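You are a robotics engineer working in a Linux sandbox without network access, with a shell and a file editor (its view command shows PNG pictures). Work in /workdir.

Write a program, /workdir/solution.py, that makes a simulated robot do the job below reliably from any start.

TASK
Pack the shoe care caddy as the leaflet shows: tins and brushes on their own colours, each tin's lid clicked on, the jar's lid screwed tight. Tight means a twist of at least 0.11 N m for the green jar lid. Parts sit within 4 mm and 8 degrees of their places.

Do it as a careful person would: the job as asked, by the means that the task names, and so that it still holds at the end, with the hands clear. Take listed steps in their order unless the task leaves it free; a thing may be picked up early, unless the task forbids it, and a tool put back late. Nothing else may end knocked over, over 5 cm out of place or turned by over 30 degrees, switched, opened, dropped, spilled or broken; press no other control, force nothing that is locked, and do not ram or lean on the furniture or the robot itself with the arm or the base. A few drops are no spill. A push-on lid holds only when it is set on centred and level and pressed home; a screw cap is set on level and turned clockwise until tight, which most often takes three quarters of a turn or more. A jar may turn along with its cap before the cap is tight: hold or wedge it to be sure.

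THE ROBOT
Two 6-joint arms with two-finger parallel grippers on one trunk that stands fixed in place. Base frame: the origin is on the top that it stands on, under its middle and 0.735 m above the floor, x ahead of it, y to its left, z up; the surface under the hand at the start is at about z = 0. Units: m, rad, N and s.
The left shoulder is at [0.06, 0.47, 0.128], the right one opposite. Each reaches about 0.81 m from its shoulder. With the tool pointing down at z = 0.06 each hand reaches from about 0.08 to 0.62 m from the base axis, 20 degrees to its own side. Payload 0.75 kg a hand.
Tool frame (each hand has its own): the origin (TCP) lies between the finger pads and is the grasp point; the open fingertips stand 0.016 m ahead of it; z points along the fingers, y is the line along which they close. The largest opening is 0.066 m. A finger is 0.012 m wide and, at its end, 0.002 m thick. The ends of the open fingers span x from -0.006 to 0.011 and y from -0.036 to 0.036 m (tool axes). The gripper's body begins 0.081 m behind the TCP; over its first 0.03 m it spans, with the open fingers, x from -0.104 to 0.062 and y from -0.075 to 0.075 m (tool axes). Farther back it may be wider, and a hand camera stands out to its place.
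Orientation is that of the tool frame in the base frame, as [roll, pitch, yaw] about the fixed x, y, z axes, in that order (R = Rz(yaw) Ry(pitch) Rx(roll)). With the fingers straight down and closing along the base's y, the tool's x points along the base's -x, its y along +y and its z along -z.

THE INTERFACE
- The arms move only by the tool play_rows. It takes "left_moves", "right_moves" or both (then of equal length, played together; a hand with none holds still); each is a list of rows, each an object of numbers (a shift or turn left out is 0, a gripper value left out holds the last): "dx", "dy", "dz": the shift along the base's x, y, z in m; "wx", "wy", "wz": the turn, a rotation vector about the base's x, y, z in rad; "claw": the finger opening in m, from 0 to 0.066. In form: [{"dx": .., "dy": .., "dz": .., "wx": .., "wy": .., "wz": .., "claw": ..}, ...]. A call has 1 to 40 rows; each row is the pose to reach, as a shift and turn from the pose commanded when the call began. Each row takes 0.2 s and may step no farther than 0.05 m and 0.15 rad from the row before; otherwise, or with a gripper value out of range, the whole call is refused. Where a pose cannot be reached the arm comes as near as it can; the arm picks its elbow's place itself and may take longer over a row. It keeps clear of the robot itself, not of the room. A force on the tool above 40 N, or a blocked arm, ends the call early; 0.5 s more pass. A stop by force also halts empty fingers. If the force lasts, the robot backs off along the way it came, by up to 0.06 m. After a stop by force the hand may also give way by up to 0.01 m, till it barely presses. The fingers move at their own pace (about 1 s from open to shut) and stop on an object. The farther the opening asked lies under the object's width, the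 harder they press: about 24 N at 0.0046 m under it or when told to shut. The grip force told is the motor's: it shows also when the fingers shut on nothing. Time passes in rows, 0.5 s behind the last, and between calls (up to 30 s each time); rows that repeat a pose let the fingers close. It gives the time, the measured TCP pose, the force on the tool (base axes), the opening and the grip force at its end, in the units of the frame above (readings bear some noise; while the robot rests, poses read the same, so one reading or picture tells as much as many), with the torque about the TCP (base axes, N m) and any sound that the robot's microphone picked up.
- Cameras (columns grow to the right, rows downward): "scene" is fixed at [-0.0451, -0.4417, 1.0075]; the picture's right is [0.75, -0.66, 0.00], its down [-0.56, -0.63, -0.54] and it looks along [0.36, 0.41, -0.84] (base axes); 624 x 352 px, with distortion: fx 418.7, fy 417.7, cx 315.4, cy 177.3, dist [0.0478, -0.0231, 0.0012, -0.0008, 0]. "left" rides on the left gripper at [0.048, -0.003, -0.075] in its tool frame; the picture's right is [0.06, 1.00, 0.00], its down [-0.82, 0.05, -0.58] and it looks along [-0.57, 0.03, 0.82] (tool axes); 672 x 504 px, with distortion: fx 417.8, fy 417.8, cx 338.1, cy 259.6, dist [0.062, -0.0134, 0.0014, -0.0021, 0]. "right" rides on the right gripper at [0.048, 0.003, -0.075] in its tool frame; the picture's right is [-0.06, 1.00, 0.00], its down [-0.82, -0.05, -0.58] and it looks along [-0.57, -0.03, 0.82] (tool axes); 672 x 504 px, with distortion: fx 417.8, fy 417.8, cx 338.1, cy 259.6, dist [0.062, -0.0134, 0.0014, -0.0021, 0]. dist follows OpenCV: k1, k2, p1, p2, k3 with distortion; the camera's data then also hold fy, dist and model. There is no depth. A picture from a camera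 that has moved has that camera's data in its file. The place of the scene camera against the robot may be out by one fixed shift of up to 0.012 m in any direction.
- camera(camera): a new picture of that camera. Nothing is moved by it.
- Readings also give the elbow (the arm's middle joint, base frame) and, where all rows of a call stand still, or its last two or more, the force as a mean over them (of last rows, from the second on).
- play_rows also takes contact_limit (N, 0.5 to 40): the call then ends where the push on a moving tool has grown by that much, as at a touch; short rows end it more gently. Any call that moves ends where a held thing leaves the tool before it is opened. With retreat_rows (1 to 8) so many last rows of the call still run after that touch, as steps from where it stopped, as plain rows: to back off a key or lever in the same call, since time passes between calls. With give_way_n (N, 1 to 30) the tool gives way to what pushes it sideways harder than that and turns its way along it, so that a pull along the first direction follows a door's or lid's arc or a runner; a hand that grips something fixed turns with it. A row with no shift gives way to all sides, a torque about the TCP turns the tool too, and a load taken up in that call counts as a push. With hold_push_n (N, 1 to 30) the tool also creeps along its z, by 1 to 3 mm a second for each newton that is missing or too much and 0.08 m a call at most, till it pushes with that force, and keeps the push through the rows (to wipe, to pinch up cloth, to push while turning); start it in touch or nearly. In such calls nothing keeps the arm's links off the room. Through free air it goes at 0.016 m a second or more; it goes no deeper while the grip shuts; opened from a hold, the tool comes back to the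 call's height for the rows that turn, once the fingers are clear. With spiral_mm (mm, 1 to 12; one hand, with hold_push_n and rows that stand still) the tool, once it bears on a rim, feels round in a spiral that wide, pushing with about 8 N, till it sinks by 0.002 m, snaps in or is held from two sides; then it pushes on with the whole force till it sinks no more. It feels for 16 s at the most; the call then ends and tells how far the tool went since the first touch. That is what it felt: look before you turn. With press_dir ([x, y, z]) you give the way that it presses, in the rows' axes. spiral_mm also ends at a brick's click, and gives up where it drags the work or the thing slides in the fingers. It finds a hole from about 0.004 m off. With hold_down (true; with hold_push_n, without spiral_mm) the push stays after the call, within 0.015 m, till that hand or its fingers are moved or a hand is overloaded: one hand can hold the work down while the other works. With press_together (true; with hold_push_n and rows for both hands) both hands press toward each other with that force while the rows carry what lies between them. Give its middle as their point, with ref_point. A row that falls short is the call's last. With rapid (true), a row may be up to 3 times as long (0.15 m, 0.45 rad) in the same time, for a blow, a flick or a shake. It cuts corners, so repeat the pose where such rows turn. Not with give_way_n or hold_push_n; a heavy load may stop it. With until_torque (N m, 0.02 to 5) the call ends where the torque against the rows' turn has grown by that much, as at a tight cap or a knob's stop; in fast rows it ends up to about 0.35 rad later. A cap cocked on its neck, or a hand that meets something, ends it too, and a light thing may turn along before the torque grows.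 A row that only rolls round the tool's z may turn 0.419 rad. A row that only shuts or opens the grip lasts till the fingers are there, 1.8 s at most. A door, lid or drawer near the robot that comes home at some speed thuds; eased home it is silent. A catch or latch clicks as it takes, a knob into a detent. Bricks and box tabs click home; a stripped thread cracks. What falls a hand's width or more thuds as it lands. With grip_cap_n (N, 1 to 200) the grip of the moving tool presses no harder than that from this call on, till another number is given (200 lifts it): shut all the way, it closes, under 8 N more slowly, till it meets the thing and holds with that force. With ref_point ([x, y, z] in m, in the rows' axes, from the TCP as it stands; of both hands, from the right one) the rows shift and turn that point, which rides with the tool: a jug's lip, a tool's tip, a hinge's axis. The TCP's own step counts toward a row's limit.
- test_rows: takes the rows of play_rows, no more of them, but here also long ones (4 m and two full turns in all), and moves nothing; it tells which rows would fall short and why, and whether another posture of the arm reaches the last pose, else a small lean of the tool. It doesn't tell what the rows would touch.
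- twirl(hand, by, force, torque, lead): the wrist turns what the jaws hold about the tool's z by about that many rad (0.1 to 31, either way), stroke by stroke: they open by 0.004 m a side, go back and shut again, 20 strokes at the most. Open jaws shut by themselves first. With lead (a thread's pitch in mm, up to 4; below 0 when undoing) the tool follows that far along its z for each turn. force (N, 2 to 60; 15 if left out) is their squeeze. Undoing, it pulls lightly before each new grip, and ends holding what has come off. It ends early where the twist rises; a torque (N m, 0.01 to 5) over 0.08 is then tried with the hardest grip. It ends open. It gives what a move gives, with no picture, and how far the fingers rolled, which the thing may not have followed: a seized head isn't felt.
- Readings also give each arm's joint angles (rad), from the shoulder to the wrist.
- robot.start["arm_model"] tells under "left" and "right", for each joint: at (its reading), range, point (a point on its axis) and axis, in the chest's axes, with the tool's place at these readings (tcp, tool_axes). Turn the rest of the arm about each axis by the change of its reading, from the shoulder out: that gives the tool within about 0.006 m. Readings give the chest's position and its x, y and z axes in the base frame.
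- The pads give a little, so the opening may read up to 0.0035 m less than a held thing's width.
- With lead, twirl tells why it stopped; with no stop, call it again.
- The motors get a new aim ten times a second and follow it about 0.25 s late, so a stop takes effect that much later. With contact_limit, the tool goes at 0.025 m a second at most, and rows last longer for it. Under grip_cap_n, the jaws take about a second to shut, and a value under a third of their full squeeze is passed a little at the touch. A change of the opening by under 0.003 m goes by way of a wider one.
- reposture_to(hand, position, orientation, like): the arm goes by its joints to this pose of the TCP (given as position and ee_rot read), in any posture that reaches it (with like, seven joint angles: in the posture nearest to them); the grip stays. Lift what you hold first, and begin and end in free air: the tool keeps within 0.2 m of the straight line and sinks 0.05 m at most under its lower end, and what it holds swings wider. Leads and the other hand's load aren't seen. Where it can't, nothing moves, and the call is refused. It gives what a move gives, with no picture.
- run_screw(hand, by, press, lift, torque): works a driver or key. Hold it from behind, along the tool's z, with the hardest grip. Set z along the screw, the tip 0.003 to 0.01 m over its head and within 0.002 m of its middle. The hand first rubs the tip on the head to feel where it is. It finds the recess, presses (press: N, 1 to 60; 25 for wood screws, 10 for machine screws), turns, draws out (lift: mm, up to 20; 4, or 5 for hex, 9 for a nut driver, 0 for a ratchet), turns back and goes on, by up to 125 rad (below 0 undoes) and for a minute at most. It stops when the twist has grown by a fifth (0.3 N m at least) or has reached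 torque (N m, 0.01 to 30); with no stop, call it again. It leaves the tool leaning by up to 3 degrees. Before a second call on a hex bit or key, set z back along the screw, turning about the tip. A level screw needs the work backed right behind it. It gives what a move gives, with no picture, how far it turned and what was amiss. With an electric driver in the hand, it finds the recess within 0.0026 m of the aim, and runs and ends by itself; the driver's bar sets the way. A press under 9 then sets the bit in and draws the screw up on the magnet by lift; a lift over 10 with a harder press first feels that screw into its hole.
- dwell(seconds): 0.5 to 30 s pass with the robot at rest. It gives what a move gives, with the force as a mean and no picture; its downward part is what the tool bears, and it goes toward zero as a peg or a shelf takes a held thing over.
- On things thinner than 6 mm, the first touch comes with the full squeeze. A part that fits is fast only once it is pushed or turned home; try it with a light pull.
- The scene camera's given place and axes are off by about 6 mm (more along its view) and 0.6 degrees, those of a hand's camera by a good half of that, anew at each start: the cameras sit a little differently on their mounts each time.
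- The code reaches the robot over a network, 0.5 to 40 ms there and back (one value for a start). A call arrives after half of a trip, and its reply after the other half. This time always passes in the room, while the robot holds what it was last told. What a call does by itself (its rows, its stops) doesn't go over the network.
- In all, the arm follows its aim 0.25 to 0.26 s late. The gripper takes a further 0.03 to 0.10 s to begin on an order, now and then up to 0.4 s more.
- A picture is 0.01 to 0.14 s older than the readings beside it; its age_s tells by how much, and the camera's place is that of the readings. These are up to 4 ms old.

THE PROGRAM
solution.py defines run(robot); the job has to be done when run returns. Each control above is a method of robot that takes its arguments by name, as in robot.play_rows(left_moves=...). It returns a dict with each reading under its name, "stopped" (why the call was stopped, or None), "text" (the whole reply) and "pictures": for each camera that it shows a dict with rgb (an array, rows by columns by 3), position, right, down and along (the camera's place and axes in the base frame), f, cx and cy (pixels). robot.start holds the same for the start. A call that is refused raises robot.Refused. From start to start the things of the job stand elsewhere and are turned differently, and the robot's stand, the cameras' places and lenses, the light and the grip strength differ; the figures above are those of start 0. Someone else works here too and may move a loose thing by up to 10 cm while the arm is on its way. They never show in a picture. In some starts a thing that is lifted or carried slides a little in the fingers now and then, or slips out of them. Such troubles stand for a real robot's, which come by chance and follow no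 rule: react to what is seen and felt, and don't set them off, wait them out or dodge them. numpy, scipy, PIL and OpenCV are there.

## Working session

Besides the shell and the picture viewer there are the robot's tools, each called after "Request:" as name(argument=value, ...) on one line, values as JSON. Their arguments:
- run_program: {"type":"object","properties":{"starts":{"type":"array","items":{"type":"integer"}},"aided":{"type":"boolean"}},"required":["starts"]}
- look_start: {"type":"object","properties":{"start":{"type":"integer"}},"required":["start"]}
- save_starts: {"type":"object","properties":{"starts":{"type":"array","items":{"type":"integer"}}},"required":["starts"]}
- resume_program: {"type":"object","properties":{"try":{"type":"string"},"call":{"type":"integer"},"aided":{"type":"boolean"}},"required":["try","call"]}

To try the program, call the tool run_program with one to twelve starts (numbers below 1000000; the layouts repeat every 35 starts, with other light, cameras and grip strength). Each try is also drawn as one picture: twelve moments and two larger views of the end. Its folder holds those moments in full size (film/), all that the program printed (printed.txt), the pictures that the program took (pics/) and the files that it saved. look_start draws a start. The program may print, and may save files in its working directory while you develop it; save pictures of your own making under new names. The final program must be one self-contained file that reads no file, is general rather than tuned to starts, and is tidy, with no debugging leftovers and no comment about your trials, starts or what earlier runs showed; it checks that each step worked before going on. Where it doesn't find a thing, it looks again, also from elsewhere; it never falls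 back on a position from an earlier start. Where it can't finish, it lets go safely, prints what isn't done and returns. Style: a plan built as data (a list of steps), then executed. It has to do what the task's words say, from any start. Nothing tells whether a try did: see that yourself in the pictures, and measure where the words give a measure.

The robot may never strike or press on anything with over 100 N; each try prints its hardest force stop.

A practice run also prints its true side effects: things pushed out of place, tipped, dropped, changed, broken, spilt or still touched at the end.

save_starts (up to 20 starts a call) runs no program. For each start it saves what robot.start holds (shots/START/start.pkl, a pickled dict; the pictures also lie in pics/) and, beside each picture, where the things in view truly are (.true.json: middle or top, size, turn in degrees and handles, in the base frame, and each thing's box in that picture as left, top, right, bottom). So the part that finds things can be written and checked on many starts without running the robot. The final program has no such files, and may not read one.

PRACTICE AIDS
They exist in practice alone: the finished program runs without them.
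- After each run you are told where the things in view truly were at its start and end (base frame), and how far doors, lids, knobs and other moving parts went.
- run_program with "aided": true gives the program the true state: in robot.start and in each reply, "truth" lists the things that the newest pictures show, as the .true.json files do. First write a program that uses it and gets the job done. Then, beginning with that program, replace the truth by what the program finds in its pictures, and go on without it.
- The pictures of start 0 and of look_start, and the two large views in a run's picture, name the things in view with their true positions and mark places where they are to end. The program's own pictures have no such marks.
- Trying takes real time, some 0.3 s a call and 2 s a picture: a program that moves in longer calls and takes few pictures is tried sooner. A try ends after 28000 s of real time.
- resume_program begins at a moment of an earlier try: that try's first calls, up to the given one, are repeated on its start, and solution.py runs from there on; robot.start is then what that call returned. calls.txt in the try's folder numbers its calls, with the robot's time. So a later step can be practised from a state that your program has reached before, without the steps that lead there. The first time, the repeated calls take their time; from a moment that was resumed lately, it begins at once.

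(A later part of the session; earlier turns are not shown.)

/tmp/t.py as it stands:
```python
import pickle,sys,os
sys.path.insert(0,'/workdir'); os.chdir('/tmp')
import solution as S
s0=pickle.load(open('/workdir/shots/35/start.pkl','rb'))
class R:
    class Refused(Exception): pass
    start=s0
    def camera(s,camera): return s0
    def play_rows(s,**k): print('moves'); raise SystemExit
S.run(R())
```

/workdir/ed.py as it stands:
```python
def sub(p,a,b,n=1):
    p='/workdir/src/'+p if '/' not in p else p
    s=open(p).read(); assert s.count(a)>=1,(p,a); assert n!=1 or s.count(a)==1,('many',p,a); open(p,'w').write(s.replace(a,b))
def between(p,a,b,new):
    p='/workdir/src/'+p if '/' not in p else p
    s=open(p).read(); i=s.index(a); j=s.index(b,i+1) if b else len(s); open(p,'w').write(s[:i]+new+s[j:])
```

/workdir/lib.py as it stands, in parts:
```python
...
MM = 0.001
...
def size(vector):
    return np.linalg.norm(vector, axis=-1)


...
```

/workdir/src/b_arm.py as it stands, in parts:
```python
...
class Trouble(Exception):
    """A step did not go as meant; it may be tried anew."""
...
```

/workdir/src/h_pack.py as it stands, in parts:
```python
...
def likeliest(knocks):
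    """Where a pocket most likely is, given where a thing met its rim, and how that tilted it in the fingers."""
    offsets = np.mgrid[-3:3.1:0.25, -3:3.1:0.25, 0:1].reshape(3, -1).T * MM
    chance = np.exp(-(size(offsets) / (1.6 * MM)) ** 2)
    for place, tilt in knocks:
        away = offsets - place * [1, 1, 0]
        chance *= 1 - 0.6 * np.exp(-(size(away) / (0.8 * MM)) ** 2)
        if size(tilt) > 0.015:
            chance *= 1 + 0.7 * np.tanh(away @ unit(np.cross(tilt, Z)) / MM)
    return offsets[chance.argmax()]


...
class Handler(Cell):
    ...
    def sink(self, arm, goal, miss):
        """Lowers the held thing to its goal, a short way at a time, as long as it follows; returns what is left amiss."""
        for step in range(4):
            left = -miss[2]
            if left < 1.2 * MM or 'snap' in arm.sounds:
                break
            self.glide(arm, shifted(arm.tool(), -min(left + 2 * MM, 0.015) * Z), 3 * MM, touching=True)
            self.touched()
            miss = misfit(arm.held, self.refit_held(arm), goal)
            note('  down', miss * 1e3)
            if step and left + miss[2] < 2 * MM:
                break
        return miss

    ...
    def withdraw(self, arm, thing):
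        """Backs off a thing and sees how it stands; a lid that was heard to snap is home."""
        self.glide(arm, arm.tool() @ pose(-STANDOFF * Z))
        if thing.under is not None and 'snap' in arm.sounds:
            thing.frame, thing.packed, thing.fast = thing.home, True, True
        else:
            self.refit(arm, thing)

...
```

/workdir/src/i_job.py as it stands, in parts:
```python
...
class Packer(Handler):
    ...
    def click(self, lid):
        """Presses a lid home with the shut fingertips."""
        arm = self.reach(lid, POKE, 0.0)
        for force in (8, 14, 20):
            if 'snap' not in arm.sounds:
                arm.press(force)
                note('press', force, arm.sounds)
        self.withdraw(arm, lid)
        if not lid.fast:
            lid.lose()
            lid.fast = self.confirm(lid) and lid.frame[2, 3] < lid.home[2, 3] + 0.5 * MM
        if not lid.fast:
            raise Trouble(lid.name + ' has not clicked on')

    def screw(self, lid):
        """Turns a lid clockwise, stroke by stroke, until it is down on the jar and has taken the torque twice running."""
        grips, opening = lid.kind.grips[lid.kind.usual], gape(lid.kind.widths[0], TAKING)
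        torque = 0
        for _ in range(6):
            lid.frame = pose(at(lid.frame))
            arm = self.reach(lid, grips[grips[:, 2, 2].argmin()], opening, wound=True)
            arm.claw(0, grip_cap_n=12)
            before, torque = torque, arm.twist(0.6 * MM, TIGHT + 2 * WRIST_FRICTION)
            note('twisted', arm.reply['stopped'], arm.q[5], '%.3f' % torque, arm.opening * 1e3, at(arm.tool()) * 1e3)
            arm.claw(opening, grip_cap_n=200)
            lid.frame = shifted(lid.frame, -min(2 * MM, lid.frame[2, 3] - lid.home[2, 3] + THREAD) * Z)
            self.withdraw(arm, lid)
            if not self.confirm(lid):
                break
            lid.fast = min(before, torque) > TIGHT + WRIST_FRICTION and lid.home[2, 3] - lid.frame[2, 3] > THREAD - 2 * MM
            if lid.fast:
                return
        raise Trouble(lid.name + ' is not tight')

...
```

```bash
cd /workdir && cat src/g_cell.py
```

```text
# ---------------------------------------------------------------- the work cell

# Sights for the right hand, mirrored for the left: x and y of the aim (mm), distance (m), heading and tilt (degrees).
SURVEY = [(0, 0, 0.38, 20, 30), (0, 0, 0.33, 90, 30), (0, -80, 0.3, -20, 25), (0, -50, 0.3, 50, 50),
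          (-120, -100, 0.3, 130, 25), (0, -200, 0.36, -70, 25), (130, -50, 0.3, 60, 25), (-110, -400, 0.37, 0, 10),
          (170, -400, 0.36, 0, 25), (-90, -420, 0.36, -115, 30), (-200, -120, 0.34, 40, 5), (120, -370, 0.33, -60, 20)]
SWEEP = [(x, y, 0.28, heading, 20) for x, heading in ((-280, 120), (-120, -90), (60, -40), (240, 0))
         for y in (-70, -260, -450) if x < 200 or y < -100]


class Cell:
    """The two arms, what is known of the room around them, and moving and looking in it."""

    def __init__(self, robot):
        self.robot = robot
        self.arms = [Arm(robot, side) for side in ('left', 'right')]
        self.things = parts_list()
        self.tried, self.shunned, self.landmark = [], [], CADDY

    def other(self, arm):
        return self.arms[arm is self.arms[0]]

    def furniture(self):
        feet = [arm.model.base * [1, 1, 0] for arm in self.arms]
        return [(shape, np.eye(4)) for shape in (TABLE, WALLS, LEAFLET, CADDY)] \
            + [(POLE, pose(np.mean(feet, 0) - 0.06 * X))] + [(PEDESTAL, pose(foot)) for foot in feet]

    def standing(self, without=None):
        return [(thing.shape, thing.frame) for thing in self.things if thing.frame is not None and thing is not without]

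    def screens(self, without=None):
        """What may hide a thing."""
        return [(LEAFLET, np.eye(4)), (CADDY, pose(-0.5 * MM * Z))] + self.standing(without)

    def missing(self):
        return [thing for thing in self.things if thing.frame is None and all(arm.held is not thing for arm in self.arms)]

    def fog(self):
        """The room in which loose things may stand unknown: round where they were seen or, if missing, anywhere."""
        loose = [thing for thing in self.things[1:] if thing.frame is not None and not thing.packed]
        bodies = [carry(thing.frame, thing.shape.corners) for thing in loose]
        return [(HAZE, pose(np.r_[body.mean(0)[:2], np.ptp(body[:, 2]) + MAT_TOP])) for body in bodies] \
            + [(FOG, pose((thing.shape.high[2] + MAT_TOP) * Z)) for thing in self.missing()]

    # ------------------------------------------------------------ moving

    def gaps(self, arm, q, hand, without=None, extra=(), parked=False):
        """Room left at each posture: to each body, to the other arm and to the robot's guard."""
        centres, radii = body_balls(arm, q, hand)
        other = self.other(arm)
        other_centres, other_radii = body_balls(other, other.rest if parked else other.q, hand_balls(WIDE))
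        return np.c_[gaps_to(self.furniture() + self.standing(without) + list(extra), centres, radii),
                     gap_between(centres, radii, other_centres[0], other_radii), guard_gap(q, hand)]

    def escape(self, arm, q, hand, dice):
        """Short steps from a posture that gain room first and height next, picked from random ones."""
        way = [q]
        for _ in range(9):
            steps = way[-1] + 0.02 * unit(dice.normal(size=(150, 6))) / LEVERS
            merit = 4 * self.gaps(arm, steps, hand).min(1) + at(arm.tool(steps))[:, 2] - 0.02 * strain(arm, steps)
            way.append(steps[merit.argmax()])
        return way

    def detours(self, arm, start, goal):
        """Postures between two others in which the held thing hangs low, here and there."""
        tools = arm.tool(np.linspace(start, goal, 5)[1:-1])
        tools = shifted(tools, -np.outer(foot_height(arm, tools), Z))
        shifts = np.array([[x, y, z] for x in (-0.24, -0.16, -0.08, 0) for y in (-0.07, 0, 0.07) for z in (0.06, 0.09, 0.13)])
        q = arm.solve(shifted(tools[:, None], shifts)).reshape(-1, 6)
        return q[np.isfinite(strain(arm, q))]

    def route(self, arm, goal, hand):
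        """A clear way by the joints to a posture: up, across above the fog, and down; None if there is none."""
        start, dice, fog = arm.q, np.random.default_rng(0), self.fog()
        needed = np.minimum(self.gaps(arm, [start, goal], hand) - 2 * MM, 0.02)

        def clear(path, high=False):
            past = np.minimum(stride(path[:, None], np.array([start, goal])), 0.1)
            least = np.minimum((needed + 0.15 * np.maximum(past - 0.02, 0)[..., None]).min(1), margin)
            above = gaps_to(fog if high else [], *body_balls(arm, path, hand)) > 0.01
            return above.all(1) & (self.gaps(arm, path, hand) >= least).all(1)

        def ways_out(q):
            tool = arm.tool(q)
            ways = [[q], [q, q - [0, 0.2, 0, 0, 0, 0]], [q, q - [0, 0.3, 0.25, 0, 0, 0]]]
            ways += [[q, *arm.line(tool, shifted(tool, rise * Z), 0.05)] for rise in (0.02, 0.04, 0.06, 0.08, 0.1, 0.15)]
            if margin < 0.018:
                way = self.escape(arm, q, hand, dice)
                ways += [way[:3], way[:5], way[:7], way]
            ways += [way + [end] for way in ways[::2] for end in (np.r_[q[0], arm.rest[1:]], arm.rest)]
            return [way for way in ways if np.isfinite(strain(arm, np.array(way[1:]).reshape(-1, 6))).all()
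                    and clear(through([q] + way, 0.01)).all()]

        for margin in (0.018, 0.015, 0.01, 0.005):
            ups, downs = ways_out(start), ways_out(goal)
            stops = np.array([way[-1] for way in ups + downs]).reshape(-1, 6)
            if arm.held and len(detours := self.detours(arm, start, goal)):
                stops = np.vstack([stops, detours[clear(detours, True)][:60]])
            # A graph of the stops, the start and the goal, whose runs are checked only once they lie on the best way.
            efforts, checked = np.pad(effort(arm, stops[:, None], stops), (0, 2)), set()
            for index, way in enumerate(ups + downs):
                link = (-2, index) if index < len(ups) else (index, -1)
                efforts[link] = effort(arm, np.array(way), np.array(way[1:] + way[-1:])).sum()
            direct = np.zeros(efforts.shape, bool)
            direct[:len(ups), len(ups):len(ups + downs)] = direct[-2] = direct[:, -1] = True
            while order := cheapest(efforts * (direct | (len(checked) < 400))):
                for link in set(zip(order, order[1:])) - checked:
                    across = through(stops[list(link)], 0.012)
                    checked.add(link)
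                    efforts[link] *= all(clear(part, len(across) > 3).all() for part in (across[::4], across))
                if all(efforts[link] for link in zip(order, order[1:])):
                    return through([*ups[order[0]], *stops[order], *downs[order[-1] - len(ups)][::-1]], 0.03)
        return None

    def hand(self, arm, opening=None):
        """Balls round the gripper and what it holds."""
        hand, thing = hand_balls(arm.opening if opening is None else opening), arm.held
        if thing is None:
            return hand
        points = carry(arm.grip, thing.shape.edges[::len(thing.shape.edges) // 80 + 1, :3])
        return np.vstack([hand, np.c_[points, np.full(len(points), MM)]])

    def travel(self, arm, goal, claw=None):
        path = self.route(arm, goal, self.hand(arm, max(claw or 0, arm.opening))) if np.isfinite(goal).all() else None
        if path is None:
            raise Trouble('no clear way')
        arm.drift = np.eye(4)
        stopped = arm.follow(path, claw=claw)
        if stopped:
            raise Trouble(stopped)

    def glide(self, arm, tool, step=6 * MM, **options):
        """Moves the tool along a straight line, as far as the arm reaches."""
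        path = arm.line(arm.tool(), tool, step)
        path = path[np.logical_and.accumulate(np.isfinite(path).all(1))]
        stopped = len(path) and arm.follow(path, **options)
        if stopped:
            raise Trouble(stopped)

    def park(self, arm):
        if not arm.parked:
            self.travel(arm, arm.rest)

    # ------------------------------------------------------------ looking

    def vantage(self, arm, target, distance, heading, tilt):
        """A free posture from which the hand camera sees the target about as wished; None if there is none."""
        grid = np.mgrid[-9:9, -2:3, -1:3].reshape(3, -1).T
        headings, tilts = (heading + 20 * grid[:, 0]) * DEG, (tilt + 10 * grid[:, 1]) * DEG
        ray = axes_of(arm.model.mount) @ unit([0, -0.12, 1])
        axes = tool_axes(headings, tilts - np.arctan2(-ray[0], ray[2]))
        offsets = at(arm.model.mount) + np.outer(distance + 0.04 * grid[:, 2], ray)
        q = arm.solve(pose(target - np.einsum('nij,nj->ni', axes, offsets), axes))
        cost = strain(arm, q) + grid ** 2 @ [0.25, 0.3, 0.3]
        order = np.argsort(cost)[:max(np.isfinite(cost).sum(), 1)]
        extra = self.fog() if self.missing() else []
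        free = order[self.gaps(arm, np.nan_to_num(q[order]), hand_balls(WIDE), extra=extra).min(1) > 0.02]
        return q[free[0]] if len(free) and np.isfinite(cost[free[0]]) else None

    def snap(self, arm):
        """Takes a picture, and learns from the caddy in it where the camera is."""
        picture = arm.ask('camera', camera=arm.side)['pictures'][arm.side]
        expected, doubt = arm.model.expect(arm.q)
        view = View(picture, expected)
        tool = expected @ inverse(arm.model.mount)
        other = self.other(arm)
        view.block(fingers(tool, arm.opening) + (fingers(other.tool(), other.opening) if other.held else []))
        if arm.gain is None:
            arm.gain = view.first_gain()
        view.read_colours(arm.gain)
        slopes = view.slopes(np.tile(view.rays(view.centre) * 0.3 + at(expected), (2, 1)), np.eye(2), at(expected))
        blur = np.sqrt(np.trace(slopes @ doubt @ slopes.T))
        others = self.standing() + ([(arm.held.shape, tool @ arm.grip)] if arm.held else [])
        coarse = blur > 4 and self.landmark is CADDY
        for attempt in range(4 if coarse else 1):
            frame = np.eye(4)
            if coarse:
                frame = climb(lambda frames: colour_match(view, CADDY, frames, 1500)[0], frame, doubt * (1 + attempt),
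                              at(expected), 12, 200)[1]
            frame, known, share, _ = fit_edges([view], self.landmark, frame, 2 * doubt + spread(0.4 * MM, 0.002), others,
                                               at(expected), (12, 8, 8, 5, 3, 2, 2)[int(blur < 2):])
            if share > (0.75 if coarse else 0.6):
                view.eye = inverse(frame) @ expected
                arm.model.learn(arm.q, view.eye, known)
                break
        note('snap', view, share)
        view.arm = arm
        arm.drift = view.eye @ inverse(arm.model.expect(arm.q)[0])
        return view

    def touched(self):
        """A touch may slide the caddy on its mat, so from now on the mat is no guide to it."""
        self.landmark = BARE_CADDY
        for arm in self.arms:
            arm.model.loosen()

    def look(self, arm, without=None):
        """A view with all known things but one entered; those that have plainly left their place are given up."""
        view = self.snap(arm)
        searching = not (arm.held or without)
        view.furnish(self.furniture(), searching)
        known = [thing for thing in self.things if thing.frame is not None and thing is not without]
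        for thing in sorted(known, key=lambda thing: size(at(thing.frame) - at(view.eye))):
            odds, cells = colour_odds(view, thing.shape, thing.frame)
            if searching and not thing.packed and cells > 1.5e5 * thing.shape.reach ** 2 and odds < -0.8 * cells:
                thing.lose()
            else:
                view.expect(thing.shape, thing.frame)
        return view

    def visit(self, arm, *sight):
        """Takes a hand's camera to a sight (target, distance, heading, tilt); returns whether that could be done."""
        q = self.vantage(arm, *sight)
        if q is not None:
            with suppress(Trouble):
                self.travel(arm, q, WIDE)
                return True
        return False

    def inspect(self, sights):
        """Views from these sights, each led by its arm, as far as they can be had."""
        views = []
        for arm, *sight in sights:
            self.park(self.other(arm))
            if self.visit(arm, *sight):
                views.append(self.look(arm))
        return views

    def tour(self, sights):
        return self.inspect([(arm, np.array([x, y * side, 30]) * MM, distance, heading * side, tilt)
                             for arm, side in zip(self.arms, (-1, 1)) for x, y, distance, heading, tilt in sights])

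    def around(self, place, distance, turns):
        """Views of a place from several sides, by the nearer arm."""
        arm = min(self.arms, key=lambda arm: size(place - arm.model.base))
        heading = np.arctan2(*(place - arm.model.base)[1::-1]) / DEG
        return self.inspect([(arm, place, distance, heading + turn, 25) for turn in turns])

    def survey(self):
        """Gets to know both arms and their cameras' colours, and takes first views of the whole table."""
        views = self.tour(SURVEY)
        for arm in self.arms:
            own = [view for view in views if view.arm is arm]
            if len(arm.model.sights) < 4:
                raise Trouble('the caddy is not in sight')
            arm.gain = matched_gain(own)
            for view in own:
                view.read_colours(arm.gain)
                view.furnish(self.furniture(), True)
        return views

    def roomy(self, kind, frame):
        """Whether a thing could lie so: over the table, and not inside the furniture."""
        middle = carry(frame, kind.shape.middle[None])
        heights = [shape.height(carry(inverse(place), middle))[0] for shape, place in self.furniture() if shape is not CADDY]
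        return TABLE.height(middle * [1, 1, 0] - 0.01 * Z)[0] < 0 < min(heights) and middle[0, 2] > floor_at(middle[0]) - 8 * MM

    def recognise(self, views, least, count):
        """Enters the missing things that the views bear out; returns the best doubtful sighting of each kind."""
        found = [(sighting, kind) for kind in dict.fromkeys(thing.kind for thing in self.missing())
                 for sighting in sightings(views, kind, self.screens(), count)]
        found += [(sighting, thing.kind) for thing in self.missing() if thing.last_seen is not None
                  for frame in (thing.last_seen, thing.home)
                  for sighting in sightings_near(views, thing.shape, frame, self.screens())]
        doubtful = {}
        for sighting, kind in sorted(found, key=lambda entry: -entry[0].merit):
            thing = next((thing for thing in self.missing() if thing.kind is kind), None)
            odds = sum(colour_odds(view, kind.shape, sighting.frame)[0] for view in sighting.views) / (sighting.cells + 30)
            if thing is None or odds < sighting.odds - 0.4 * abs(sighting.odds) - 0.01 or not self.roomy(kind, sighting.frame):
                continue
            if sighting.merit < least:
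                doubtful.setdefault(kind, sighting)
                continue
            thing.frame = sighting.frame
            for view in views:
                view.expect(thing.shape, thing.frame)
        return [sighting for kind, sighting in doubtful.items() if any(thing.kind is kind for thing in self.missing())]

    def locate(self, wanted, views=()):
        """Looks for missing things: where they last were, then all over the table, closer at each hint."""
        views = list(views)
        hints = [thing.last_seen for thing in wanted if thing.frame is None and thing.last_seen is not None]
        tours = [lambda: [view for hint in hints for view in self.around(at(hint) * [1, 1, 0], 0.3, (-50, 50))],
                 lambda: self.tour(SWEEP), lambda: self.tour(SURVEY)]
        for tour in tours:
            if all(thing.frame is not None for thing in wanted):
                return
            views += tour()
            self.recognise(views, 1.05, 3)
            for sighting in self.recognise(views, 0.9, 4):
                if sighting.merit > 0.4:
                    views += self.around(at(sighting.frame), 0.24, (-60, 40))
            self.recognise(views, 0.6 if tour is tours[-1] else 0.75, 6)
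```

```bash
cd /workdir && cp -r src bak/c13a && cat > e1.py <<'EOF'
from ed import *
sub('src/h_pack.py', "chance = np.exp(-(size(offsets) / (1.6 * MM)) ** 2)", "chance = np.exp(-(size(offsets) / ((1.6 + 0.1 * max(len(knocks) - 4, 0)) * MM)) ** 2)")
sub('src/h_pack.py', """            if step and left + miss[2] < 2 * MM:
                break""", """            if step and left + miss[2] < 2 * MM or size(miss[3:]) > 0.15:
                break""")
sub('src/i_job.py', """        if not lid.fast:
            raise Trouble(lid.name + ' has not clicked on')
""", """        if not lid.fast:
            raise Trouble(lid.name + ' has not clicked on')
""")
sub('src/i_job.py', """            if lid.fast:
                return
        raise Trouble(lid.name + ' is not tight')""", """            if lid.fast:
                return print(f'The {lid.name} has taken {before:.2f} and {torque:.2f} N m.')
        raise Trouble(lid.name + ' is not tight')""")
sub('src/h_pack.py', """            thing.frame, thing.packed, thing.fast = thing.home, True, True
""", """            thing.frame, thing.packed, thing.fast = thing.home, True, True
            print(f'The {thing.name} has clicked on.')
""")
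EOF
python3 e1.py && ./build.sh dev0.py && OMP_NUM_THREADS=1 python3 /tmp/t.py | tail -3; cat dev0.py | head -80
```

```text
moves
# ---- dev only
import sys,pickle,time,traceback; sys.path.insert(0,'/workdir')
np.set_printoptions(linewidth=200,suppress=True,precision=1)
LOG=open('notes.txt','w',buffering=1); DEV={'n':0,'calls':0,'t':0,'truth':{}}
def say(*a): print('%4d %5.0f'%(DEV['calls'],DEV['t']),*[('%.2f'%x if isinstance(x,(float,np.floating)) else x) for x in a],file=LOG)
TN={'first dauber':'dauber brush','second dauber':'dauber brush','horn':'pocket horn','eraser':'suede eraser','stick':'proofing stick','black brush':'black travel brush','beige brush':'beige travel brush','jar':'shoe cream jar','jar lid':'green jar lid','block':'drying block'}
for c in('red','blue','yellow'): TN[c+' tin']=c+' wax tin'; TN[c+' lid']=c+' wax lid'
def offset():
    L,R=DEV['cell'].arms; off=(L.shoulder-L.model.base+R.shoulder-R.model.base)/2
    return np.array([min((.358,.308),key=lambda x:abs(x-off[0])),min((.042,-.008),key=lambda x:abs(x-off[1])),0])
def vs_truth(thing,frame):
    mid=carry(frame,thing.shape.middle[None])[0]; c=[t for t in DEV.get('last_truth') or [] if t['name']==TN[thing.name]]
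    if not c: return ''
    t=min(c,key=lambda t:size(np.array(t['centre'])-offset()-mid))
    return 'err %s tilt %.0f/%d'%((mid-np.array(t['centre'])+offset())*1e3,np.arccos(frame[2,2].clip(-1,1))/DEG,t['tilt'])
def note(tag,*a):
    if a and isinstance(a[0],Thing) and len(a)==3:
      thing,seen,before=a
      for view in seen.views[:1 if tag=='review' else 2]:
        DEV['n']+=1; im=view.rgb[...,::-1].copy()
        oth=DEV['cell'].screens(thing)
        for u in view.contour(thing.shape,seen.frame,oth)[1]: cv2.circle(im,tuple(np.rint(u*8).astype(int).tolist()),6,(0,255,0),-1,cv2.LINE_AA,3)
        for u in view.contour(CADDY,np.eye(4),[(thing.shape,seen.frame)]+oth[2:])[1]: cv2.circle(im,tuple(np.rint(u*8).astype(int).tolist()),6,(255,255,0),-1,cv2.LINE_AA,3)
        cv2.imwrite('p%03d.jpg'%DEV['n'],im[::-1,::-1])
        pickle.dump(dict(png=cv2.imencode('.jpg',view.rgb,[1,97,cv2.IMWRITE_JPEG_SAMPLING_FACTOR,cv2.IMWRITE_JPEG_SAMPLING_FACTOR_444])[1].tobytes(),n=DEV['n'],tag=tag,name=thing.name,eye=view.eye,focus=view.focus,centre=view.centre,free=np.packbits(view.free),frame=seen.frame,before=before,tool=view.arm.tool(),gain=view.arm.gain,opening=view.arm.opening,cad=view.share,truth=DEV.get('last_truth'),off=offset(),others=[(t.name,t.frame) for t in DEV['cell'].things if t.frame is not None and t is not thing]),open('views.pkl','ab'))
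        say('   ',tag,'p%d'%DEV['n'],thing.name,'cad',view.share,'sh',seen.share,'od',seen.odds,'move',twist_between(before,seen.frame)*1e3,vs_truth(thing,seen.frame))
    elif tag=='snap': a[0].share=a[1]
    elif tag=='packer':
        DEV['cell']=a[0]
        if DEV.get('state'): restore(a[0],DEV['state'])
    elif tag=='STEP':
        say(tag,*a); keep(DEV['cell'])
        if a[1] in CFG.get('stop_at',()) or DEV['calls']>DEV.get('first',0)+CFG.get('calls',1e9): raise Trouble('dev stop')
    elif tag=='found':
        say('found; cpu',time.process_time())
        for t in DEV['cell'].things: say('  ',t.name,None if t.frame is None else at(t.frame)*1e3,'' if t.frame is None else vs_truth(t,t.frame))
    else: say(tag,*a)
CFG=eval(open('/workdir/dev.cfg').read())
def keep(C):
    pickle.dump(dict(calls=DEV['calls'],n=DEV['n'],bare=C.landmark is not CADDY,shunned=[(a.side,t) for a,t in C.shunned],things=[(t.frame,t.last_seen,t.packed,t.fast) for t in C.things],
      arms=[dict(slack=a.slack,drift=a.drift,gain=a.gain,model=a.model.__dict__,reply={k:v for k,v in a.reply.items() if k not in('pictures','truth')}) for a in C.arms]),open('state%d.pkl'%DEV['calls'],'wb'))
def restore(C,S):
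    DEV['calls']=DEV['first']=S['calls']; DEV['n']=S['n']; C.landmark=BARE_CADDY if S['bare'] else CADDY; C.shunned=[(C.arms[s=='right'],t) for s,t in S['shunned']]
    for t,v in zip(C.things,S['things']): t.frame,t.last_seen,t.packed,t.fast=v
    for a,v in zip(C.arms,S['arms']): a.model.__dict__.update(v.pop('model')); a.__dict__.update(v)
    C.survey=lambda:[]; C.stranded=lambda order:[]; loc=C.locate
    def first(*a): C.locate=loc
    C.locate=first
DICE=np.random.default_rng(); _travel=Cell.travel
def travel(self,arm,goal,claw=None):
    t=arm.held; p=CFG.get('drop',{}); done=DEV.setdefault('dropped',[])
    if t is not None and t.name not in done and DICE.random()<p.get(t.name,p.get('any',0)):
        path=self.route(arm,goal,self.hand(arm,arm.opening)) if np.isfinite(goal).all() else None
        if path is not None:
            done.append(t.name); k=int(DICE.random()**1.5*.8*len(path))+1; arm.follow(path[:k],rest=0); say('INJECT',t.name,at(arm.tool()@arm.grip)*1e3)
            arm.claw(min(arm.opening+DICE.uniform(.004,.008),WIDE)); arm.claw(0); raise Trouble('the held thing left the tool (injected)')
    _travel(self,arm,goal,claw)
Cell.travel=travel
_place=Packer.place
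def place(self,thing):
    done=DEV.setdefault('turned',[])
    if thing.name in CFG.get('overturn',()) and thing.name not in done:
        done.append(thing.name); self.find(thing); say('OVERTURN',thing.name)
        if thing.under is not None: thing.frame=thing.frame@flipped(X,thing.shape.middle[2]/MM)
        else:
            k=thing.kind; pick=k.usual|True; tips=shifted(self.spots(thing,at(thing.frame),[about(Y,130*DEG),about(Y,140*DEG)]),8*MM*Z)
            (take,),(tools,)=self.prices(thing,thing.frame[None],LIFT,pick); c=self.prices(thing,tips,LIFT,pick,LEAVING)[0]+take; i,g=np.unravel_index(c.argmin(),c.shape)
            if np.isfinite(c.min()): self.move(thing,(self.arms[g//len(pick)],k.widths[g%len(pick)],tools[g],tips[i],c.min()))
    _place(self,thing)
Packer.place=place
if CFG.get('only'): PLAN=[s for s in PLAN if s[1] in CFG['only']]
class Watched:
    def __init__(s,robot): s.r=robot; s.start=robot.start; s.Refused=robot.Refused; s.log=open('log.pkl','ab')
    def __getattr__(s,name):
        def call(**kw):
            if DEV['calls']>DEV.get('most',1300): raise SystemError('too many calls')
            r=getattr(s.r,name)(**kw); DEV['calls']+=1; DEV['t']=r.get('t',DEV['t'])
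            if r.get('truth') is not None and r.get('pictures'): DEV['last_truth']=r['truth']
            pickle.dump((name,kw,{k:v for k,v in r.items() if k not in('pictures','truth')}),s.log)
            if r.get('stopped'): say('  STOPPED',r['stopped'][:110])
```

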